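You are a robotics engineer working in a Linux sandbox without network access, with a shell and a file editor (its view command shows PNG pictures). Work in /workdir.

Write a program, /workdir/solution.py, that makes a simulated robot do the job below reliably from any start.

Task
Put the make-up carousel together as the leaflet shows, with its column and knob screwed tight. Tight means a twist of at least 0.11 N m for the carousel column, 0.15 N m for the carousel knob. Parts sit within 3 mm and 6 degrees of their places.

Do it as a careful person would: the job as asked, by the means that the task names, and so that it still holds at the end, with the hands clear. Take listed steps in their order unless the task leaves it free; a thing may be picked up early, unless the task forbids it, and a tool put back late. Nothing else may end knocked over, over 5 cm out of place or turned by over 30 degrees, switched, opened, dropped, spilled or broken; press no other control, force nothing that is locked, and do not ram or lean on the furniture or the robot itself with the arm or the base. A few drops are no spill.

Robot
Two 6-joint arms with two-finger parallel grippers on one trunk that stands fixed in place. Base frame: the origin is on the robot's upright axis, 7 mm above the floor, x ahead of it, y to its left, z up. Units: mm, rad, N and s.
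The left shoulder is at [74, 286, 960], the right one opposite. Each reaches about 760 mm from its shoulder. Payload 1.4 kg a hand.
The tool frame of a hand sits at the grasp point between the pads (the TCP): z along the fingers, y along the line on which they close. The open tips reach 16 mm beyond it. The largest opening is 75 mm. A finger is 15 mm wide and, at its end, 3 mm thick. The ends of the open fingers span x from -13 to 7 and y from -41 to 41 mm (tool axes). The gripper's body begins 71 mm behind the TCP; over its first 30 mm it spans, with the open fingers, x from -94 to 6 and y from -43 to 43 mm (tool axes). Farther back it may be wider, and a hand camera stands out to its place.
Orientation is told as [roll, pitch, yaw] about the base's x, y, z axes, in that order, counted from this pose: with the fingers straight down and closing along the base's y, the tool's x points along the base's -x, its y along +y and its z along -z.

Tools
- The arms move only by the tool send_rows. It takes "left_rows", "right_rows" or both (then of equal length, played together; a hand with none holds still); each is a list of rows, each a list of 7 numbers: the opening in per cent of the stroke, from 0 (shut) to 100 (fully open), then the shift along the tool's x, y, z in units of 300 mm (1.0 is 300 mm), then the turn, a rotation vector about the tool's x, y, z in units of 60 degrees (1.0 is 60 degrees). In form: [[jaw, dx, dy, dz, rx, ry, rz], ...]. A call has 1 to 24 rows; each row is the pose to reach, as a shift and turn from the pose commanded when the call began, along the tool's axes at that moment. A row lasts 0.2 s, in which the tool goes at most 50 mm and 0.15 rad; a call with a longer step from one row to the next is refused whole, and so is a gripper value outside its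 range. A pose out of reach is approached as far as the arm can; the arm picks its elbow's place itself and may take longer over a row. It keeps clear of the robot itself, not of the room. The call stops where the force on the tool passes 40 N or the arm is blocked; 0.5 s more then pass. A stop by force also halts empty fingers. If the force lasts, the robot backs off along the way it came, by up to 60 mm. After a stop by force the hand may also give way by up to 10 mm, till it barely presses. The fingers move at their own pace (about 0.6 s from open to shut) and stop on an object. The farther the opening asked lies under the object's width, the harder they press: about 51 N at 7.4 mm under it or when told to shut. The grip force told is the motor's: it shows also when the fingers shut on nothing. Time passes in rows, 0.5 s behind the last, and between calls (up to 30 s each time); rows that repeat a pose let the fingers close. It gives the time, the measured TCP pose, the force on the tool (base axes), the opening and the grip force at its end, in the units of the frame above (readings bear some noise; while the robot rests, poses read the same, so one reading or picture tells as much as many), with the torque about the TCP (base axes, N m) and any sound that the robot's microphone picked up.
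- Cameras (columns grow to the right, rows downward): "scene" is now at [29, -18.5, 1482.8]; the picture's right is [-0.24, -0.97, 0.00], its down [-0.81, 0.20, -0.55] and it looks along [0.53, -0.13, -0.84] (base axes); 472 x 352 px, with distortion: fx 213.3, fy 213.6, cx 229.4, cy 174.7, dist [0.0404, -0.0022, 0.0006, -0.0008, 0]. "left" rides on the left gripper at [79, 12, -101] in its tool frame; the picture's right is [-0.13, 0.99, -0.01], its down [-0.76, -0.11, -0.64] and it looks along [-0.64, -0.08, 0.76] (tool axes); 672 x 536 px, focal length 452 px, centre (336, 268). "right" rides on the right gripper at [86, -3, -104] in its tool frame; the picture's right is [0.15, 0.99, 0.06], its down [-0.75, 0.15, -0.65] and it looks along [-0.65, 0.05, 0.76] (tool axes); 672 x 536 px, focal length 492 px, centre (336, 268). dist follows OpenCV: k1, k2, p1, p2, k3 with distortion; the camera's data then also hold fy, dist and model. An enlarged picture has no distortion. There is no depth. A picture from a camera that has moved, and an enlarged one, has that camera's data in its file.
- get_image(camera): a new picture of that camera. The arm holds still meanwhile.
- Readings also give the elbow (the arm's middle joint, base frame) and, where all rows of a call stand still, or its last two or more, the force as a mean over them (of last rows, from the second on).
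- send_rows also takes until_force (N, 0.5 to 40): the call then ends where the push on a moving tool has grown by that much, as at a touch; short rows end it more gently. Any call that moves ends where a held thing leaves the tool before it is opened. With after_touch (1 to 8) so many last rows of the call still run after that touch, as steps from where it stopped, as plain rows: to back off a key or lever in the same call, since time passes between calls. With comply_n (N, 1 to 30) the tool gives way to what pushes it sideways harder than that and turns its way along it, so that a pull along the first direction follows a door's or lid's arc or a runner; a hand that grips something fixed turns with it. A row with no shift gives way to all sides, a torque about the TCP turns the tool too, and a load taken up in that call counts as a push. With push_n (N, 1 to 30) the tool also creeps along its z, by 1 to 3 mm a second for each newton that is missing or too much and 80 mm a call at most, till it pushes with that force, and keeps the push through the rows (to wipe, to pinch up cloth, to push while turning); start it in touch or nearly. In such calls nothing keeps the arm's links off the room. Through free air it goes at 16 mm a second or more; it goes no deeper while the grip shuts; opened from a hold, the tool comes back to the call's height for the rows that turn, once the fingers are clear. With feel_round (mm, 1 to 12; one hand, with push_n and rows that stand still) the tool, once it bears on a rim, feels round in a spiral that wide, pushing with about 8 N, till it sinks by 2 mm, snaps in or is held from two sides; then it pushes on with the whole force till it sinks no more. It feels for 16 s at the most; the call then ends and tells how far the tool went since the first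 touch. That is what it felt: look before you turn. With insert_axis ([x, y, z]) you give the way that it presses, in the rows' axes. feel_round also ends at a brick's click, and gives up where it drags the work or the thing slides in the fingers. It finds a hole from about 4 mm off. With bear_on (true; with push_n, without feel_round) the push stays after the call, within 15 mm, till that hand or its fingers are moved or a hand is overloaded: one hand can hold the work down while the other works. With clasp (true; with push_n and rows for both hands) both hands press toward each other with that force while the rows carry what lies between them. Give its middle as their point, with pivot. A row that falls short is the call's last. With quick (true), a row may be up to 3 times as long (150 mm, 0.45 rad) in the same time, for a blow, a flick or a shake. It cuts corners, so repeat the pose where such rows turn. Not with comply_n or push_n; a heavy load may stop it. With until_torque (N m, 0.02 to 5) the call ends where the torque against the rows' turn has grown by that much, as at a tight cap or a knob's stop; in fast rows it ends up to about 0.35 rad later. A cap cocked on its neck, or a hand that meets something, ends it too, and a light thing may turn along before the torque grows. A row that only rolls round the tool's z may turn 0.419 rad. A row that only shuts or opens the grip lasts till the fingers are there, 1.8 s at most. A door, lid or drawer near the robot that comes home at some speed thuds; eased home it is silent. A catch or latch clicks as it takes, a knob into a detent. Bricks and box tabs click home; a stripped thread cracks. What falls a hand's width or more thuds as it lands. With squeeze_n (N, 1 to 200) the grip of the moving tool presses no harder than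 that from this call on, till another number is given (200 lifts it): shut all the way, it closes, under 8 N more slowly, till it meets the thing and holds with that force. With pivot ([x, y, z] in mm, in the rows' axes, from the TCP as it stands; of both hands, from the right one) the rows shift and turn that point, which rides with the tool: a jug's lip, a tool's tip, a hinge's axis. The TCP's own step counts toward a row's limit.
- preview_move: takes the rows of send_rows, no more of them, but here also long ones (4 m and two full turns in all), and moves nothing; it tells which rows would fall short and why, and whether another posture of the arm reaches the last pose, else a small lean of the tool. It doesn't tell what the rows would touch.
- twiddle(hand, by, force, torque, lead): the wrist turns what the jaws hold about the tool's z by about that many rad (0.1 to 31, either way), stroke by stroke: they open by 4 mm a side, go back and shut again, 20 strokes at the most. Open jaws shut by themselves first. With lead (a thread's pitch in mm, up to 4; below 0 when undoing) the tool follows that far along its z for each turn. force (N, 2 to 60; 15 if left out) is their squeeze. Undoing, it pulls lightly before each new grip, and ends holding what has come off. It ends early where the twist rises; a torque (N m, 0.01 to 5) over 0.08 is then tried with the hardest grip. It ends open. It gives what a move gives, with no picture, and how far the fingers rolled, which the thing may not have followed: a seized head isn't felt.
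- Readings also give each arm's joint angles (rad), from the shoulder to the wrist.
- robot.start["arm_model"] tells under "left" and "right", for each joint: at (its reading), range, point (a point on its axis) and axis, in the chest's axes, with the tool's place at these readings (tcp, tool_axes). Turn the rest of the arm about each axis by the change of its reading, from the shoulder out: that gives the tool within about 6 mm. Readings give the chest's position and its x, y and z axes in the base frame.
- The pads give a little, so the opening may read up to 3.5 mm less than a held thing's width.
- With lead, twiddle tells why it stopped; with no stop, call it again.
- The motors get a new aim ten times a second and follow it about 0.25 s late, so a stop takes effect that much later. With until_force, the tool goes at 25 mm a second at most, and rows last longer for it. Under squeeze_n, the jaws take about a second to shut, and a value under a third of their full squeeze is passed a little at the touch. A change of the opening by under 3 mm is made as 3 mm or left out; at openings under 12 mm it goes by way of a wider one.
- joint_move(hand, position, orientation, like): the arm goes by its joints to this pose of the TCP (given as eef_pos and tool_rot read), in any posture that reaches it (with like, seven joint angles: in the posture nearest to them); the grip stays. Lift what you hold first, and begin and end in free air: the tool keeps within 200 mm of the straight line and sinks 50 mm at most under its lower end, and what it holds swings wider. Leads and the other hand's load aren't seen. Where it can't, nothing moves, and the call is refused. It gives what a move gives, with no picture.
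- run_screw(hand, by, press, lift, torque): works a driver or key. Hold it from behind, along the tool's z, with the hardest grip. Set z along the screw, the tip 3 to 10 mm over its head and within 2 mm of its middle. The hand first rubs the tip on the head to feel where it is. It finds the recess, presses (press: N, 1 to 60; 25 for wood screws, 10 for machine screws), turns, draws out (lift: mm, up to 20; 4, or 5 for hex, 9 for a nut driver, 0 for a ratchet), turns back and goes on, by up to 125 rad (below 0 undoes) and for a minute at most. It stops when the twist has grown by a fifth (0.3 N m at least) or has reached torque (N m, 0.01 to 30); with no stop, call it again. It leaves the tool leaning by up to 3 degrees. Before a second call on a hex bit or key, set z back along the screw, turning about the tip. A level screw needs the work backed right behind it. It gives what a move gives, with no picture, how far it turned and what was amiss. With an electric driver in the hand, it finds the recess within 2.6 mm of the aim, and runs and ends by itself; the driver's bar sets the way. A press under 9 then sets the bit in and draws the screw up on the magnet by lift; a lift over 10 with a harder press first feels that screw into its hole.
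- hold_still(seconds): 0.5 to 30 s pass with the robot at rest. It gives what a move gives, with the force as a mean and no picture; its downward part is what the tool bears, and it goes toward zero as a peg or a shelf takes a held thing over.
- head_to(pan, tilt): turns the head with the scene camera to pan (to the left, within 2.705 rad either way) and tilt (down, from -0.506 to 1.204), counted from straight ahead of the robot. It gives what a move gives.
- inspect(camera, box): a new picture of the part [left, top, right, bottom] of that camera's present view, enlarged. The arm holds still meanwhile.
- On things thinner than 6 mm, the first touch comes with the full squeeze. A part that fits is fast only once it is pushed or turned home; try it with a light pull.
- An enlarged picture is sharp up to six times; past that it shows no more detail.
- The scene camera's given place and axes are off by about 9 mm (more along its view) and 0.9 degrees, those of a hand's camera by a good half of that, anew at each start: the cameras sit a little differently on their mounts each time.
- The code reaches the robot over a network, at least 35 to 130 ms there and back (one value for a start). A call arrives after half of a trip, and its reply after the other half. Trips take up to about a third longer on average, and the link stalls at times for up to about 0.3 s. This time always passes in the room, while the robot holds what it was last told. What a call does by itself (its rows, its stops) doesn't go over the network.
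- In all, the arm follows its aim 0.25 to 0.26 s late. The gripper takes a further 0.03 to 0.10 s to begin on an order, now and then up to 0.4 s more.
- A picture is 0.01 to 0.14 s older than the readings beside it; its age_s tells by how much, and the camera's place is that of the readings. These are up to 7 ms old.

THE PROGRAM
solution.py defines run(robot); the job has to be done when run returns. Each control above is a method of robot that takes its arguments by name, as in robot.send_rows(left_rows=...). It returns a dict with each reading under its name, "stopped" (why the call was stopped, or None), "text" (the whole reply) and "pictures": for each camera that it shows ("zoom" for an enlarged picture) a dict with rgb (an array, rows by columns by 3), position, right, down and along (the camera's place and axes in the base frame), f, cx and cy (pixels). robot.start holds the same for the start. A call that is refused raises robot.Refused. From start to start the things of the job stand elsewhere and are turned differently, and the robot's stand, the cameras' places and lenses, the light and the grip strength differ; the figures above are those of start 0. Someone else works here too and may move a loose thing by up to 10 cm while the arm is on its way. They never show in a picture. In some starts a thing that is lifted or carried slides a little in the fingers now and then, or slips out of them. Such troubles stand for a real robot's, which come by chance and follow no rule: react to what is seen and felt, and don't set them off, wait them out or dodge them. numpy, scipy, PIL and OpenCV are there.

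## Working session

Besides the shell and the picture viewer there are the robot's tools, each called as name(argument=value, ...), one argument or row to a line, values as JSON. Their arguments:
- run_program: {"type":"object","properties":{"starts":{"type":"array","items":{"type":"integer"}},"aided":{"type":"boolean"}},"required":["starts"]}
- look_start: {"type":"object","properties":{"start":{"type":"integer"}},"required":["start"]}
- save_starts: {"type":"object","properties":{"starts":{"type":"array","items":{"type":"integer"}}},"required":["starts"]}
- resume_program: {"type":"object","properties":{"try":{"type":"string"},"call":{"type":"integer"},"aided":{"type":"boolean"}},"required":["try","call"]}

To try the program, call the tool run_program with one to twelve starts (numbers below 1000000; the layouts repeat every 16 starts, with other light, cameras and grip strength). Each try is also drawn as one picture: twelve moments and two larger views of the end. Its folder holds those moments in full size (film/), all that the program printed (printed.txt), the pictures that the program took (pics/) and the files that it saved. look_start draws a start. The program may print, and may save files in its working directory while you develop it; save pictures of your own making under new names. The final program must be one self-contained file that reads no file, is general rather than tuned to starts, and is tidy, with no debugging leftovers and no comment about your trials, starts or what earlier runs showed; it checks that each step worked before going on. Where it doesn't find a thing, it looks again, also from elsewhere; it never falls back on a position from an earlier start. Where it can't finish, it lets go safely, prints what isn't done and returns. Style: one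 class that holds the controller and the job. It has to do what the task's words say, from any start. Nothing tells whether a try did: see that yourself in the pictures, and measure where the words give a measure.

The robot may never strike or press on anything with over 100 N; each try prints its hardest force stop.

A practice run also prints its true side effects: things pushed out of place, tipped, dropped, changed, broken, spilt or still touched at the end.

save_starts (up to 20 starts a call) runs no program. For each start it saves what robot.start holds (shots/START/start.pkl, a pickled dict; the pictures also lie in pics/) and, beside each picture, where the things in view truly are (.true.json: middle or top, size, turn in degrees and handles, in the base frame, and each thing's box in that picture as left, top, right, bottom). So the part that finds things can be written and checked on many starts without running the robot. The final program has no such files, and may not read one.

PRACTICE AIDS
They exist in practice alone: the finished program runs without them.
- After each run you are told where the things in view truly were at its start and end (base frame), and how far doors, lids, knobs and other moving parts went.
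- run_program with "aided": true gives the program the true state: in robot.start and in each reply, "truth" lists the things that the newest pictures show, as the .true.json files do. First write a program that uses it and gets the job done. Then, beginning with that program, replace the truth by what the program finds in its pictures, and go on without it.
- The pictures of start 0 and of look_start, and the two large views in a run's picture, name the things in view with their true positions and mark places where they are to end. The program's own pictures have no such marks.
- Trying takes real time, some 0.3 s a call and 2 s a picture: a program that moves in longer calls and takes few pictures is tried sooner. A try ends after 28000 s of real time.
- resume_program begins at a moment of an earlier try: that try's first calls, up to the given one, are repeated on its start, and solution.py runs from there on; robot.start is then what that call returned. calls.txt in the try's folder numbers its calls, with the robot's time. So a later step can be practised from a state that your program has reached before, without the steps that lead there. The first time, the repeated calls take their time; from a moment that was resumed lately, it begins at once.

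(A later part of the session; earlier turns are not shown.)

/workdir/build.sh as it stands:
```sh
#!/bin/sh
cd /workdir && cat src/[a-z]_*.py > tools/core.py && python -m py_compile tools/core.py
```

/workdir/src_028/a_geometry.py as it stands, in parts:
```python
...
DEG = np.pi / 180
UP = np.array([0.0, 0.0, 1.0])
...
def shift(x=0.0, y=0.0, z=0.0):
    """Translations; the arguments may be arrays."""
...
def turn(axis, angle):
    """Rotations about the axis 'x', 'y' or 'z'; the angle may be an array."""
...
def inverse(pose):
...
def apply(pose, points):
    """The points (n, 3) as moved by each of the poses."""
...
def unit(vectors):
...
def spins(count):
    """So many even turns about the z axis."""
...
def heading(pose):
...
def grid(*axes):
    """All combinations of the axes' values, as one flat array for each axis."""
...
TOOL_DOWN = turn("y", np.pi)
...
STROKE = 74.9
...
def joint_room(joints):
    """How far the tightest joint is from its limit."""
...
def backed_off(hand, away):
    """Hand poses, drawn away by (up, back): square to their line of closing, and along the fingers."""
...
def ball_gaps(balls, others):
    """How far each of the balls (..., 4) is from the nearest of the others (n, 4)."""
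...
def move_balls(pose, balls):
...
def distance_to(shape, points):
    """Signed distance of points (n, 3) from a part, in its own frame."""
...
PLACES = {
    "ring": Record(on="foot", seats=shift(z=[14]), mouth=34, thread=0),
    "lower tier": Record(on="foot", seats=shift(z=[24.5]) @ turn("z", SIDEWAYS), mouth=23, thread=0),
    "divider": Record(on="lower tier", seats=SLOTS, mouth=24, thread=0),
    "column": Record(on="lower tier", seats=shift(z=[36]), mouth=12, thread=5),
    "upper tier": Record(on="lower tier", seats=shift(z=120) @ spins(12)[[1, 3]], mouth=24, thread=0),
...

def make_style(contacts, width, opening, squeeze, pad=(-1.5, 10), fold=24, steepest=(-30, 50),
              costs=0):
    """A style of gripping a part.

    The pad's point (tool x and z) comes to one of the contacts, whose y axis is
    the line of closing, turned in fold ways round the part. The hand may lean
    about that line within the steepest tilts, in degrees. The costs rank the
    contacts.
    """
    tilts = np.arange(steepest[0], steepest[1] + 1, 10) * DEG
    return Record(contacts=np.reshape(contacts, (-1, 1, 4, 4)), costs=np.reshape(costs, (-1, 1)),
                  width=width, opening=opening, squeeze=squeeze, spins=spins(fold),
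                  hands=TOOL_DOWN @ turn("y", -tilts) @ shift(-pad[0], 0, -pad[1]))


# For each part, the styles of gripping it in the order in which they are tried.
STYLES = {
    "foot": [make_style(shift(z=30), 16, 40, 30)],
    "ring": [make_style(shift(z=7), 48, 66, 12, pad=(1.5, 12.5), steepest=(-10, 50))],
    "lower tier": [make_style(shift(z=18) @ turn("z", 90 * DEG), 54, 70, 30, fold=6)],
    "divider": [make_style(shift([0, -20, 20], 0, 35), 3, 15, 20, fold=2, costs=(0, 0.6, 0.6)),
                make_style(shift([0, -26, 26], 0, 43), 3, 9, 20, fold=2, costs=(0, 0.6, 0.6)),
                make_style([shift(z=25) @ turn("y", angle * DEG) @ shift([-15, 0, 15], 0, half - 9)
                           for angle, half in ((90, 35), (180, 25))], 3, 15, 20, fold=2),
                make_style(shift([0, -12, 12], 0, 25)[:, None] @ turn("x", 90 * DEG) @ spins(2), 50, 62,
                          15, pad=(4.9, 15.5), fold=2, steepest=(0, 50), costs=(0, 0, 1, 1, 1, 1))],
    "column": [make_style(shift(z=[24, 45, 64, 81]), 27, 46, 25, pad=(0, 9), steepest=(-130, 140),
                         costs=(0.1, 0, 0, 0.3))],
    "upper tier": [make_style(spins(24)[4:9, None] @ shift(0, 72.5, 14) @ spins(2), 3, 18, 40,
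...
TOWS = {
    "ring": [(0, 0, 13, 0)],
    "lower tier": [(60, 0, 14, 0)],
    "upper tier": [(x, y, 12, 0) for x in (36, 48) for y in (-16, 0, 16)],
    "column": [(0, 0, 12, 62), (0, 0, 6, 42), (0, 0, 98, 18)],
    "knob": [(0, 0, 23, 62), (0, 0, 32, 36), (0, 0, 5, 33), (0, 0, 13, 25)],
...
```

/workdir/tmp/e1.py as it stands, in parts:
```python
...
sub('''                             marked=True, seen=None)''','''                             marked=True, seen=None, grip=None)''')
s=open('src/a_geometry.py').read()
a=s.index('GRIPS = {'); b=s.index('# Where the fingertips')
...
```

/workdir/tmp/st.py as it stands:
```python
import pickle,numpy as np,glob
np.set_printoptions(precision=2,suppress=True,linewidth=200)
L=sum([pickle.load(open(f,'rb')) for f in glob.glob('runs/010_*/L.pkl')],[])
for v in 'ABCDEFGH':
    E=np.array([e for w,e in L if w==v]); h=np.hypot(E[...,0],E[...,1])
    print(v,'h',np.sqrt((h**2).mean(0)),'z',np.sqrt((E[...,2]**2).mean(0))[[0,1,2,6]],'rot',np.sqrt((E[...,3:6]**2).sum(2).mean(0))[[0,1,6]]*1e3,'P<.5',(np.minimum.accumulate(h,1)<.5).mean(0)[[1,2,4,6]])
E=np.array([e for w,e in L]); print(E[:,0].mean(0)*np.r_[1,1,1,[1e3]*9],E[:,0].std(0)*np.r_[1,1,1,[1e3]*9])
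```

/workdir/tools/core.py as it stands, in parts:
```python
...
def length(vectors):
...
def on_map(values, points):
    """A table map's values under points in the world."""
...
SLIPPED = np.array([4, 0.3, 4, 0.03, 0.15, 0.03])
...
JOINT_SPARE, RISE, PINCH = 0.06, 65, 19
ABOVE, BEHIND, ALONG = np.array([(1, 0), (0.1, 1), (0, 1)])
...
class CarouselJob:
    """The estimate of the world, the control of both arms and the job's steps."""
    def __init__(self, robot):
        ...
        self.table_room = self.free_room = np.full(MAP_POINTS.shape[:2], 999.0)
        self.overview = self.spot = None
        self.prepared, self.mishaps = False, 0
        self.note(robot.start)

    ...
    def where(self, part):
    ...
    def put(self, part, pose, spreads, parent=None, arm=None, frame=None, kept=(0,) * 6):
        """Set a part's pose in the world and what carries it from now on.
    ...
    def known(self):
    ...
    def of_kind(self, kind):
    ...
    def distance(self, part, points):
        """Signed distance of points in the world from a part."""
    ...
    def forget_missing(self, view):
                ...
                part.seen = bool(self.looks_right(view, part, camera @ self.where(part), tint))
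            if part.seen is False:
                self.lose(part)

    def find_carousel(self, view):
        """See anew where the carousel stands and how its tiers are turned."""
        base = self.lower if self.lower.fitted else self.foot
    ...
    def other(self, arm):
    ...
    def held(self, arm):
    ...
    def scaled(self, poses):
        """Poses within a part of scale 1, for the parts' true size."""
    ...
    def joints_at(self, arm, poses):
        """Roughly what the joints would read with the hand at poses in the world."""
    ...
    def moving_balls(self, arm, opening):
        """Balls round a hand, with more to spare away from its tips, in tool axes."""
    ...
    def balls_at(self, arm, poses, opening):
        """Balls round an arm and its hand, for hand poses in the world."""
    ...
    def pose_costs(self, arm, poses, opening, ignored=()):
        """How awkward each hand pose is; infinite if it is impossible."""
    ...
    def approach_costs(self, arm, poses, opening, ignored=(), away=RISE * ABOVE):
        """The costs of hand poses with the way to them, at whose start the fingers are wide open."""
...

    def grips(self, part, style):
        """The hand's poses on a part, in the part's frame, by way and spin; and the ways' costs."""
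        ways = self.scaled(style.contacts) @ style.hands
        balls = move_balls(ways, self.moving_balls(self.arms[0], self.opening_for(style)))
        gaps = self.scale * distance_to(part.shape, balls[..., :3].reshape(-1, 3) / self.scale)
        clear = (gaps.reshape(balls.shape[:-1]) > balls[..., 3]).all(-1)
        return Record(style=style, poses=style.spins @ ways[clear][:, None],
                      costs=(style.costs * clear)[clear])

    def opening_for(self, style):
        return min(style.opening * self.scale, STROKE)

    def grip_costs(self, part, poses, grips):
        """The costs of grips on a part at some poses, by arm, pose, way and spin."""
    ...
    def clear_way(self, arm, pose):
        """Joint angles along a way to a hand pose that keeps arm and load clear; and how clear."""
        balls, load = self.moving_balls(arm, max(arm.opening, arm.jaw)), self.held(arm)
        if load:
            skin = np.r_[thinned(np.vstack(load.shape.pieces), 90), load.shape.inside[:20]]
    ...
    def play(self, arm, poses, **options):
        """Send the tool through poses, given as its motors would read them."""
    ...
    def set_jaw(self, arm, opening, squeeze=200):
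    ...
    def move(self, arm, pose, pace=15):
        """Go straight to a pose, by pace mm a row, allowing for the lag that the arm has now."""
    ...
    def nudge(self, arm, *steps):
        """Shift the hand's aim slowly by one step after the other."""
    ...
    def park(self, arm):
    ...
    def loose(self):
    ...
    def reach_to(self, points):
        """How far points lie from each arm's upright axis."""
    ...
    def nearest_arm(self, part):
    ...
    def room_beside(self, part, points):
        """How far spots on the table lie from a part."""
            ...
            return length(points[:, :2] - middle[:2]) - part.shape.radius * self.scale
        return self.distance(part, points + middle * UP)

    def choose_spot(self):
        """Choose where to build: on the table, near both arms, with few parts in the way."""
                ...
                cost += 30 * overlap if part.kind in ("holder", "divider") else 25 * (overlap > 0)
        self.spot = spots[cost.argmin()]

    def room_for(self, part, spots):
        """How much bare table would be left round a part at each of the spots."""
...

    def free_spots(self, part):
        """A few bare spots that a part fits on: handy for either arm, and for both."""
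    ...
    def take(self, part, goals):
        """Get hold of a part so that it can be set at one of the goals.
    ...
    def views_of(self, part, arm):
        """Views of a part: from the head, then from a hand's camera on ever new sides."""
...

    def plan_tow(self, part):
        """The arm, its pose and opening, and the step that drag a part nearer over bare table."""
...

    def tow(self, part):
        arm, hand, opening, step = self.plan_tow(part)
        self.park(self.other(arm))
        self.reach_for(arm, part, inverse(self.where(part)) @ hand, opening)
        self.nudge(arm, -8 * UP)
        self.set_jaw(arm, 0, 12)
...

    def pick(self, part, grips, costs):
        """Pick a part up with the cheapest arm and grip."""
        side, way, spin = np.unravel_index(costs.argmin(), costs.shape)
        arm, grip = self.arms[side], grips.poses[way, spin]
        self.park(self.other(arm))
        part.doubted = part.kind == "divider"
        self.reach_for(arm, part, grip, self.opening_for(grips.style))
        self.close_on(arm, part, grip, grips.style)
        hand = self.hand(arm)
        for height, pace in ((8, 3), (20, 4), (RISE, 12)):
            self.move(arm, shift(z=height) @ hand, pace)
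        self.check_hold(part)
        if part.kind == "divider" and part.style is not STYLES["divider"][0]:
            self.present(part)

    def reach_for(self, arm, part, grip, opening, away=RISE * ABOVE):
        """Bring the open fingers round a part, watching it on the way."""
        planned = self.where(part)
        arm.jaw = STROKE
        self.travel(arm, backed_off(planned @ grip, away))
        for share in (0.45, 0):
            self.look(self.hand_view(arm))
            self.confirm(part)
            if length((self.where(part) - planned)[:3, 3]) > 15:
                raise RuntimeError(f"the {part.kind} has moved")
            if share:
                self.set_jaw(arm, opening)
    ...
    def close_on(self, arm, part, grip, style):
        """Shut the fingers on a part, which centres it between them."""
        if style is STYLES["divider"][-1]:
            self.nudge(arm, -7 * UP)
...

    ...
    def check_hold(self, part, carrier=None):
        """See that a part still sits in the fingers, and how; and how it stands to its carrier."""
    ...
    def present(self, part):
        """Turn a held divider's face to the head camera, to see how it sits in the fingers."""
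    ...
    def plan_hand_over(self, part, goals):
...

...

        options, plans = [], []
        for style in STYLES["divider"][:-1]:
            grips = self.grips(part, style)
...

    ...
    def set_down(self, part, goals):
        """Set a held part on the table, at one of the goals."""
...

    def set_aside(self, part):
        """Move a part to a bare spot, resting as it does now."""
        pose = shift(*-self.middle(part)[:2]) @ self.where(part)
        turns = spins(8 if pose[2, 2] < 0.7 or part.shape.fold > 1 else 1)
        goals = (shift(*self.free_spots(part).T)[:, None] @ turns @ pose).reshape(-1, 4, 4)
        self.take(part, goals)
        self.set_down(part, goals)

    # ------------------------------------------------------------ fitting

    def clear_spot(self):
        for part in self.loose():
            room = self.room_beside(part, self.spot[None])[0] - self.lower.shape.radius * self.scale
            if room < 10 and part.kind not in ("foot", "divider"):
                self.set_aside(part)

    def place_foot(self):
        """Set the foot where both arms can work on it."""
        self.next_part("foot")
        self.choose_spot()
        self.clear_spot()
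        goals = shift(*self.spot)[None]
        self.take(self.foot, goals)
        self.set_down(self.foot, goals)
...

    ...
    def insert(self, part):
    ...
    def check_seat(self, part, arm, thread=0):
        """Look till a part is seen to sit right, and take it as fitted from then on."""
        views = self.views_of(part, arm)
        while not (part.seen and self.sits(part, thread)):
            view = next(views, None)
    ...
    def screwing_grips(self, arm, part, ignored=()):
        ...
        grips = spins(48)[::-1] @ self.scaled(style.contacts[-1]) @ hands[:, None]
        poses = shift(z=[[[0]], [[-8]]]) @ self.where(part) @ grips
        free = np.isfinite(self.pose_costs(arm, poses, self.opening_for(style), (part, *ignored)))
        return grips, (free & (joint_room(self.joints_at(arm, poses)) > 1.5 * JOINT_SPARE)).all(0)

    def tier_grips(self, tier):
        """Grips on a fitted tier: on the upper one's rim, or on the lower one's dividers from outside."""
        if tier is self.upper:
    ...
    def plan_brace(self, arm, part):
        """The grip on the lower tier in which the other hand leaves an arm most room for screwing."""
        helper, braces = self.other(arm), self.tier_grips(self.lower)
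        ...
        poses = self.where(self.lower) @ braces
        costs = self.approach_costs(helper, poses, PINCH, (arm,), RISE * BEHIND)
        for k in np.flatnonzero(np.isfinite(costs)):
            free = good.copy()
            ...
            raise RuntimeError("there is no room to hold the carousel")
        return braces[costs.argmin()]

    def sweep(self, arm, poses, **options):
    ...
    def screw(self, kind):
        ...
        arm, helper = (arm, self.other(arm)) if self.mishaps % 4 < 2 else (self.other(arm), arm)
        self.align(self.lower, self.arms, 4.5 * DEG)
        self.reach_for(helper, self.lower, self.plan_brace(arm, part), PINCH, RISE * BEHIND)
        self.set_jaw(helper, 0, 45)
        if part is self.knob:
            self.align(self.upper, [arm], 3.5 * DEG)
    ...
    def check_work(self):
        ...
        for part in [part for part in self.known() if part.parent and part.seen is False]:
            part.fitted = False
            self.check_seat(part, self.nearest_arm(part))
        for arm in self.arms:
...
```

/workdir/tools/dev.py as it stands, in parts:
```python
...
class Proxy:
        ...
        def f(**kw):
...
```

```bash
cd /workdir && cat > tmp/e15.py <<'E'
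import sys; sys.path.insert(0,'tools')
from ed import *
# --- styles with rolls
redef('make_style','''
def make_style(contacts, width, opening, squeeze, pad=(-1.5, 10), fold=24, steepest=(-30, 50),
               costs=0, rolls=(0,)):
    """A style of gripping a part.

    The pad's point (tool x and z) comes to one of the contacts, whose y axis is
    the line of closing, turned in fold ways round the part. The hand may lean
    about that line within the steepest tilts, in degrees. The costs rank the
    contacts. With a roll, the hand comes askew to a plate and swings it into line.
    """
    tilts = np.arange(steepest[0], steepest[1] + 1, 10) * DEG
    return Record(contacts=np.reshape(contacts, (-1, 1, 4, 4)), costs=np.reshape(costs, (-1, 1)),
                  width=width, opening=opening, squeeze=squeeze, spins=spins(fold),
                  rolls=turn("x", np.radians(rolls)),
                  hands=TOOL_DOWN @ turn("y", -tilts) @ shift(-pad[0], 0, -pad[1]))


# Grips on a divider: over its top edge, over another edge, or from edge to edge.
OVER_TOP = [make_style(shift([0, -20, 20], 0, 38), 3, 12.5, 20, fold=2, costs=(0, 0.6, 0.6)),
            make_style(shift([0, -26, 26], 0, 43), 3, 9, 20, fold=2, costs=(0, 0.6, 0.6)),
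            make_style(shift([0, -20, 20], 0, 41), 3, 25, 20, fold=2, costs=(0, 0.6, 0.6),
                       rolls=(0, -33, 33))]
OVER_SIDE = make_style([shift(z=25) @ turn("y", angle * DEG) @ shift([-15, 0, 15], 0, half - 9)
                        for angle, half in ((90, 35), (180, 25))], 3, 15, 20, fold=2)
OVER_SIDE_ASKEW = Record(**{**vars(OVER_SIDE), "opening": 25, "rolls": OVER_TOP[-1].rolls})
EDGE_TO_EDGE = make_style(shift([0, -12, 12], 0, 25)[:, None] @ turn("x", 90 * DEG) @ spins(2), 50, 62,
                          15, pad=(4.9, 15.5), fold=2, steepest=(0, 50), costs=(0, 0, 1, 1, 1, 1))
''')
s=open('src/a_geometry.py').read()
a=s.index('    "divider": [make_style(shift([0, -20, 20], 0, 35)'); b=s.index('    "column": [make_style')
open('src/a_geometry.py','w').write(s[:a]+'    "divider": [*OVER_TOP, OVER_SIDE, OVER_SIDE_ASKEW, EDGE_TO_EDGE],\n'+s[b:])
redef('grips','''
    def grips(self, part, style):
        """The hand's poses on a part, in its frame, by way and by spin or roll; and the ways' costs."""
        ways = self.scaled(style.contacts)[:, None] @ style.rolls @ style.hands[:, None]
        balls = move_balls(ways, self.moving_balls(self.arms[0], self.opening_for(style)))
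        gaps = self.scale * distance_to(part.shape, balls[..., :3].reshape(-1, 3) / self.scale)
        clear = (gaps.reshape(balls.shape[:-1]) > balls[..., 3]).all((2, 3))
        poses = style.spins[:, None] @ ways[clear][:, None]
        return Record(style=style, poses=poses.reshape(clear.sum(), -1, 4, 4),
                      costs=(style.costs * clear)[clear])
''')
redef('pick','''
    def pick(self, part, grips, costs):
        """Pick a part up with the cheapest arm and grip."""
        side, way, spin = np.unravel_index(costs.argmin(), costs.shape)
        arm, style, grip = self.arms[side], grips.style, grips.poses[way, spin]
        square = grips.poses[way, spin - spin % len(style.rolls)]
        self.park(self.other(arm))
        part.doubted = part.kind == "divider"
        self.reach_for(arm, part, grip, self.opening_for(style))
        if spin % len(style.rolls):
            self.swing_up(arm, part, grip @ inverse(square))
        self.close_on(arm, part, square, style)
        hand = self.hand(arm)
        for height, pace in ((8, 3), (20, 4), (RISE, 12)):
            self.move(arm, shift(z=height) @ hand, pace)
        self.check_hold(part)
        if part.kind == "divider" and style is not OVER_TOP[0]:
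            self.present(part)

    def swing_up(self, arm, part, change):
        """Raise a leaning divider about its far edge, till it is in line with the fingers round it."""
        before = self.middle(part)
        self.put(part, self.where(part) @ change, SLIPPED, arm=arm, frame=self.hand(arm))
        self.set_jaw(arm, 0, 2)
        self.nudge(arm, 2.4 * (before - self.middle(part)))
''')
sub('if style is STYLES["divider"][-1]:','if style is EDGE_TO_EDGE:')
sub('for style in STYLES["divider"][:-1]:','for style in (*OVER_TOP[:2], OVER_SIDE):')
# --- reach refusal
sub('''        balls, load = self.moving_balls(arm, max(arm.opening, arm.jaw)), self.held(arm)
''','''        if joint_room(self.joints_at(arm, pose)) < -JOINT_SPARE:
            raise RuntimeError(f"the {arm.name} arm doesn't reach that far")
        balls, load = self.moving_balls(arm, max(arm.opening, arm.jaw)), self.held(arm)
''')
sub('''        poses = shift(z=[[[0]], [[-8]]]) @ self.where(part) @ grips
        free = np.isfinite(self.pose_costs(arm, poses, self.opening_for(style), (part, *ignored)))
        return grips, (free & (joint_room(self.joints_at(arm, poses)) > 1.5 * JOINT_SPARE)).all(0)
''','''        poses = shift(z=[[[0]], [[-8]]]) @ self.where(part) @ grips
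        free = np.isfinite(self.pose_costs(arm, poses, self.opening_for(style), (part, *ignored)))
        free &= joint_room(self.joints_at(arm, poses)) > 1.5 * JOINT_SPARE
        free &= joint_room(self.joints_at(arm, backed_off(poses, 45 * ABOVE))) > 0
        return grips, free.all(0)
''')
# --- reserved ground
sub("        self.overview = self.spot = None\n","        self.overview = self.reserved = None\n")
sub('''        self.spot = spots[cost.argmin()]
''','''        return spots[cost.argmin()]
''')
redef('room_for','''
    def room_for(self, part, spots, ignored=()):
        """How much bare table would be left round a part at each of the spots."""
        room = np.min([on_map(self.table_room, spots), on_map(self.free_room, spots),
                       ball_gaps(np.c_[spots[:, :2], 0 * spots[:, :2]], self.reserved)]
                      + [self.room_beside(other, spots) for other in self.known()
                         if other not in (part, *ignored)], 0)
        return room - max(part.shape.radius, part.shape.height / 2) * self.scale
''')
sub('''        return self.distance(part, points + middle * UP)
''','''        return self.distance(part, points * (1, 1, 0) + middle * UP)
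''')
redef('clear_spot','')
sub('''        self.choose_spot()
        self.clear_spot()
        goals = shift(*self.spot)[None]
''','''        spot = self.choose_spot()
        self.reserved = np.r_[spot, self.lower.shape.radius * self.scale + 10][None]
        self.clear_ground(self.reserved, self.foot)
        goals = shift(*spot)[None]
''')
redef('set_aside','''
    def set_aside(self, part):
        """Move a part to a bare spot, resting as it does now."""
        pose = shift(*-self.middle(part)[:2]) @ self.where(part)
        turns = spins(8 if pose[2, 2] < 0.7 or part.shape.fold > 1 else 1)
        goals = (shift(*self.free_spots(part).T)[:, None] @ turns @ pose).reshape(-1, 4, 4)
        self.take(part, goals)
        self.set_down(part, goals)

    def movable(self, but=None):
        """The parts that may be set aside when they are in the way."""
        return [part for part in self.loose() if part.kind != "divider" and part is not but]

    def clear_ground(self, balls, but=None):
        """Set aside what stands in or under some balls, and keep the table bare there."""
        circles = balls * (1, 1, 0, 1)
        for part in self.movable(but):
            if (self.room_beside(part, circles[:, :3]) < circles[:, 3]).any():
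                self.reserved = np.r_[self.reserved[:1], circles]
                self.set_aside(part)
        self.reserved = self.reserved[:1]
''')
# --- brace
sub('''        costs = self.approach_costs(helper, poses, PINCH, (arm,), RISE * BEHIND)
        for k in''','''        now, cleared = (self.approach_costs(helper, poses, PINCH, (arm, *ignored), RISE * BEHIND)
                        for ignored in ((), self.movable()))
        costs = np.minimum(now, cleared + 3)
        for k in''')
sub('''        return braces[costs.argmin()]
''','''        return braces[costs.argmin()], np.isinf(now[costs.argmin()])

    def brace(self, arm, part):
        """Have the other hand hold the lower tier while an arm screws a part."""
        helper = self.other(arm)
        grip, blocked = self.plan_brace(arm, part)
        if blocked:
            hand = self.where(self.lower) @ grip
            balls = np.vstack([self.balls_at(helper, backed_off(hand, share * RISE * BEHIND), STROKE)
                               for share in (0, 0.5, 1)])
            self.clear_ground(balls[balls[:, 2] - balls[:, 3] < 75] + (0, 0, 0, 5))
            self.park(arm)
        self.reach_for(helper, self.lower, grip, PINCH, RISE * BEHIND)
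        self.set_jaw(helper, 0, 45)
        if helper.opening < 0.8:
            raise RuntimeError("the fingers missed the divider")
''')
sub('''        """The grip on the lower tier in which the other hand leaves an arm most room for screwing."""''',
'''        """The grip on the lower tier that leaves an arm most room, and if loose parts block it."""''')
sub('''        self.align(self.lower, self.arms, 4.5 * DEG)
        self.reach_for(helper, self.lower, self.plan_brace(arm, part), PINCH, RISE * BEHIND)
        self.set_jaw(helper, 0, 45)
''','''        if part.seen is False:
            self.check_seat(part, arm, PLACES[kind].thread / 2)
        self.align(self.lower, self.arms, 4.5 * DEG)
        self.brace(arm, part)
''')
sub('''        views = self.views_of(part, arm)
        while not''','''        part.fitted, views = False, self.views_of(part, arm)
        while not''')
sub('''            part.fitted = False
            self.check_seat(part, self.nearest_arm(part))''','''            self.check_seat(part, self.nearest_arm(part))''')
# --- tow
redef('plan_tow','''
    def towing_hand(self, part, step, ignored):
        """The best arm, hand pose and opening for dragging or pushing a part by a step, if any."""
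        middle, pose = self.middle(part), self.where(part)
        frame = pose @ turn("z", np.arctan2(step[1], step[0]) - heading(pose))
        rear = ((middle - apply(pose, np.vstack(part.shape.pieces) * self.scale)) @ unit(step)).max()
        holds = [(apply(frame, self.scale * np.array([point]))[0], opening)
                 for *point, opening in TOWS.get(part.kind, ())]
        holds.append((np.r_[middle[:2], max(0.7 * middle[2], 9)] - (rear + 14) * unit(step), 0))
        yaw, tilt, roll = np.multiply(grid(range(-40, 41, 10), np.r_[0:30:10, 30:71:2],
                                           range(-105, 106, 15)), DEG)
        plans = []
        for arm, (point, opening) in itertools.product(self.arms, holds):
            x, y = middle[:2] - arm.base[:2, 3]
            hands = (shift(*point) @ turn("z", np.arctan2(y, x) + yaw) @ TOOL_DOWN @ turn("y", -tilt)
                     @ turn("z", roll) @ shift(z=-11.5))
            askew = (hands[:, :3, 1] @ pose[:3, 2]) ** 2 + hands[:, 2, 1] ** 2
            costs = self.approach_costs(arm, hands, opening, (self.other(arm), *ignored)) + askew
            good = np.isfinite(costs)
            for share in (0.3, 0.6, 1):
                costs[good] += 0.3 * self.pose_costs(arm, shift(*share * step) @ hands[good], opening,
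                                                     (self.other(arm), part, *ignored))
            plans.append((costs.min() + 3 * (point is holds[-1][0]), arm, hands[costs.argmin()], opening))
        best = min(plans, key=lambda plan: plan[0])
        return best[1:] if np.isfinite(best[0]) else None

    def plan_tow(self, part):
        """A step that brings a part nearer or into the open; its lane, and the hand that does it."""
        middle = self.middle(part)
        steps = (spins(24)[:, None] @ shift([45, 70, 95]))[..., :3, 3].reshape(-1, 3)
        handy = [other for other in self.movable(part) if self.reach_to(self.middle(other)).min() < 570]
        now, cleared = (sum(3 * np.maximum(10 - self.room_for(part, middle + share * steps, ignored), 0)
                            for share in (0.5, 1)) for ignored in ((), handy))
        costs = (np.maximum(self.reach_to(middle + steps).min(0), 450) + np.minimum(now, cleared + 55)
                 + 0.3 * np.maximum(60 - self.room_for(part, middle + steps, handy), 0))
        for k in np.argsort(costs)[:16]:
            lane = np.c_[middle + np.outer((0.5, 1), steps[k]), [part.shape.radius * self.scale + 15] * 2]
            lane = lane[:2 * (now[k] > cleared[k] + 55)]
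            plan = self.towing_hand(part, steps[k], self.standing_in(lane, part))
            if plan:
                return steps[k], lane, *plan
        raise RuntimeError(f"the {part.kind} is out of reach")
''')
sub('''        arm, hand, opening, step = self.plan_tow(part)
        self.park(self.other(arm))
        self.reach_for(arm, part, inverse(self.where(part)) @ hand, opening)
''','''        step, lane, arm, hand, opening = self.plan_tow(part)
        grip = inverse(self.where(part)) @ hand
        self.clear_ground(lane, part)
        self.park(self.other(arm))
        self.reach_for(arm, part, grip, opening)
''')
redef('clear_ground','''
    def standing_in(self, balls, but=None):
        """The movable parts that stand in or under some balls."""
        return [part for part in self.movable(but)
                if len(balls) and (self.room_beside(part, balls[:, :3]) < balls[:, 3]).any()]

    def clear_ground(self, balls, but=None):
        """Set aside what stands in or under some balls."""
        for part in self.standing_in(balls, but):
            self.reserved = np.r_[self.reserved[:1], balls * (1, 1, 0, 1)]
            self.set_aside(part)
        self.reserved = self.reserved[:1]
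''')
E
python tmp/e15.py && ./build.sh && grep -n 'self.spot\|STYLES\[' src/*.py | cut -c1-140; grep -n -A6 'class Record' src/a_geometry.py; python --version
```

```text
src/e_handling.py:104:        for rank, style in enumerate(STYLES[part.kind]):
Python 3.13.15
```

```bash
cd /workdir && cat >> tools/st.py <<'E'
_cp=cp
def cp(run,start,word):
    j=_cp(run,start,word)
    if j and not hasattr(j,'reserved') and j.spot is not None: j.reserved=np.r_[j.spot,94*j.scale+10][None]
    return j
E
cat > tmp/q4.py <<'E'
import sys,time; sys.path.insert(0,'tools')
from st import *
def tow(j,p):
    t=time.time()
    try:
        step,lane,arm,hand,o=j.plan_tow(p); r=(step.round(),[q.kind for q in j.standing_in(lane,p)],arm.name,(inverse(j.where(p))@hand)[:3,3].round(),o)
    except RuntimeError as e: r=(e,)
    print('  ',p.kind,j.middle(p).round(),*r,'%.1fs'%(time.time()-t))
j=cp(24,17,"lay_on ('ring'"); tow(j,j.lower)
j=cp(24,17,"screw ('knob'"); tow(j,[p for p in j.of_kind('cup') if j.where(p)[2,2]<.5][0])
for s,w,k in ((11,"lay_on ('divider'",'column'),(18,"lay_on ('ring'",'lower tier'),(19,"lay_on ('divider'",'column'),(22,'place_foot','ring'),(26,"screw ('column'",'upper tier'),(26,"lay_on ('upper",'knob'),(24,"lay_on ('upper",'knob')):
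    j=cp(28,s,w); print(s,end=''); tow(j,j.of_kind(k)[0])
j=cp(28,28,"lay_on ('knob'"); g,b=j.plan_brace(j.arms[1],j.knob); print(tw(g),b)
j=cp(24,15,"lay_on ('divider',) True"); p=[p for p in j.of_kind('divider') if not p.fitted][0]; print(p.pose is not None and tw(j.where(p)))
j=cp(24,15,"lay_on ('divider',) False"); p=[p for p in j.of_kind('divider') if not p.fitted][0]; print(tw(j.where(p)),j.middle(p),np.degrees(np.arccos(j.where(p)[2,2])))
for st in STYLES['divider']:
    t=time.time(); g=j.grips(p,st); c=j.grip_costs(p,j.where(p)[None],g)[:,0]; print(g.poses.shape,np.isfinite(c).sum(),c.min().round(2),np.unravel_index(c.argmin(),c.shape),'%.1fs'%(time.time()-t))
E
python tmp/q4.py 2>&1 | tail -22 | sed 's/np.int64//g' | cut -c1-170
```

```text
   lower tier [731. -20.  26.] [-47.  82.   0.] [] left [-21.  70.  22.] 0 0.4s
   cup [ 404. -201.   22.] [ 48. -82.   0.] [] left [ -1.  38. -13.] 0 1.0s
11   column [749. -39.  16.] [-39. -22.   0.] [] right [-7.  7. -0.] 42 1.3s
18   lower tier [716.   6.  23.] [-48. -82.   0.] [] right [-30. -56.  21.] 0 0.5s
19   column [692.   0.  15.] [-82.  47.   0.] [] right [-7.  5. -2.] 42 0.5s
22   ring [730.  72.   6.] [-92.  25.   0.] [] left [-9.  3. 20.] 0 0.2s
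26   upper tier [ 776. -208.   10.] [-92. -25.   0.] [] right [-21. -37.  19.] 0 1.1s
26   knob [708.  37.  13.] [-92.  25.   0.] [] left [-7.  2. 40.] 36 0.3s
24   knob [655. -51.  14.] [-82. -47.   0.] [] left [-7. -5. -3.] 33 0.9s
[-43.   74.5  44.2  59.3 102.8 -37.8] True
[ 396.5 -373.4    9.4   13.4   79.3  143.1]
[ 396.4 -372.8    9.1   13.6   79.   142.4] [ 403.28 -353.07   22.07] 58.10715609798414
(27, 2, 4, 4) 0 inf ((0), (0), (0)) 0.0s
(27, 2, 4, 4) 0 inf ((0), (0), (0)) 0.0s
(27, 6, 4, 4) 14 0.81 ((1), (3), (5)) 0.0s
(54, 2, 4, 4) 0 inf ((0), (0), (0)) 0.0s
(54, 6, 4, 4) 0 inf ((0), (0), (0)) 0.0s
(36, 2, 4, 4) 0 inf ((0), (0), (0)) 0.0s
```

```bash
cd /workdir && cat >> tools/dev.py <<'E'

# staged drops: /workdir/tmp/stage.json {start: [[kind, nth carry of that kind, share of the way], ...]}
import json
try: STAGE=json.load(open('/workdir/tmp/stage.json')).get(os.getcwd().split('start')[-1].split('_')[0],[])
except Exception: STAGE=[]
def _play(s,arm,poses,**k):
    part=s.held(arm); f=sys._getframe(1)
    if part and f.f_code.co_name=='travel' and f.f_back.f_code.co_name=='bring_over':
        s.carried=getattr(s,'carried',{}); n=s.carried[part.kind]=s.carried.get(part.kind,0)+1
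        for kind,nth,share in STAGE:
            if (kind,nth)==(part.kind,n):
                d=np.cumsum(length(np.diff(np.r_[arm.aim[None],poses][:,:2,3],axis=0)))
                CarouselJob.play(s,arm,poses[:max(1,int((d<=share*d[-1]).sum()))])
                s.log('STAGED drop',kind,s.middle(part).round())
                arm.jaw=min(arm.opening+14,STROKE); CarouselJob.play(s,arm,[arm.aim]*2)
                arm.jaw=0; CarouselJob.play(s,arm,[arm.aim])
                s.log('RAISE staged drop of',kind); e=RuntimeError('staged drop'); e.told=1; raise e
    CarouselJob.play(s,arm,poses,**k)
Dev.play=_play
E
python - <<'E'
import json
D='divider'
json.dump({
'33':[[D,1,0],['cup',4,0]],
'34':[[D,3,0],[D,6,0.5],['knob',2,0.4]],
'35':[[D,6,0],['cup',2,0.5]],
'36':[[D,2,0.5],['column',2,0.3]],
'37':[[D,4,0.45],['upper tier',1,0.3]],
'38':[[D,6,0.5],['cup',3,0.6]],
'39':[[D,1,0.2],[D,5,0.25]],
'41':[['ring',1,0.6],['lower tier',1,0.3],[D,5,0]],
'43':[['foot',1,0.4],[D,2,0.1],['cup',2,0.3]],
'44':[[D,4,0.9]],
'45':[[D,2,0.8]],
'47':[['column',1,0.5],['knob',1,0.5],['cup',1,0.3],['cup',3,0.75]],
},open('/workdir/tmp/stage.json','w'))
E
rm -rf src_022 src_024; cp -r src src_029; df -h /workdir | tail -1; du -sh runs
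```

```text
/dev/vda        252G   16G   66G  19% /
14G	runs
```

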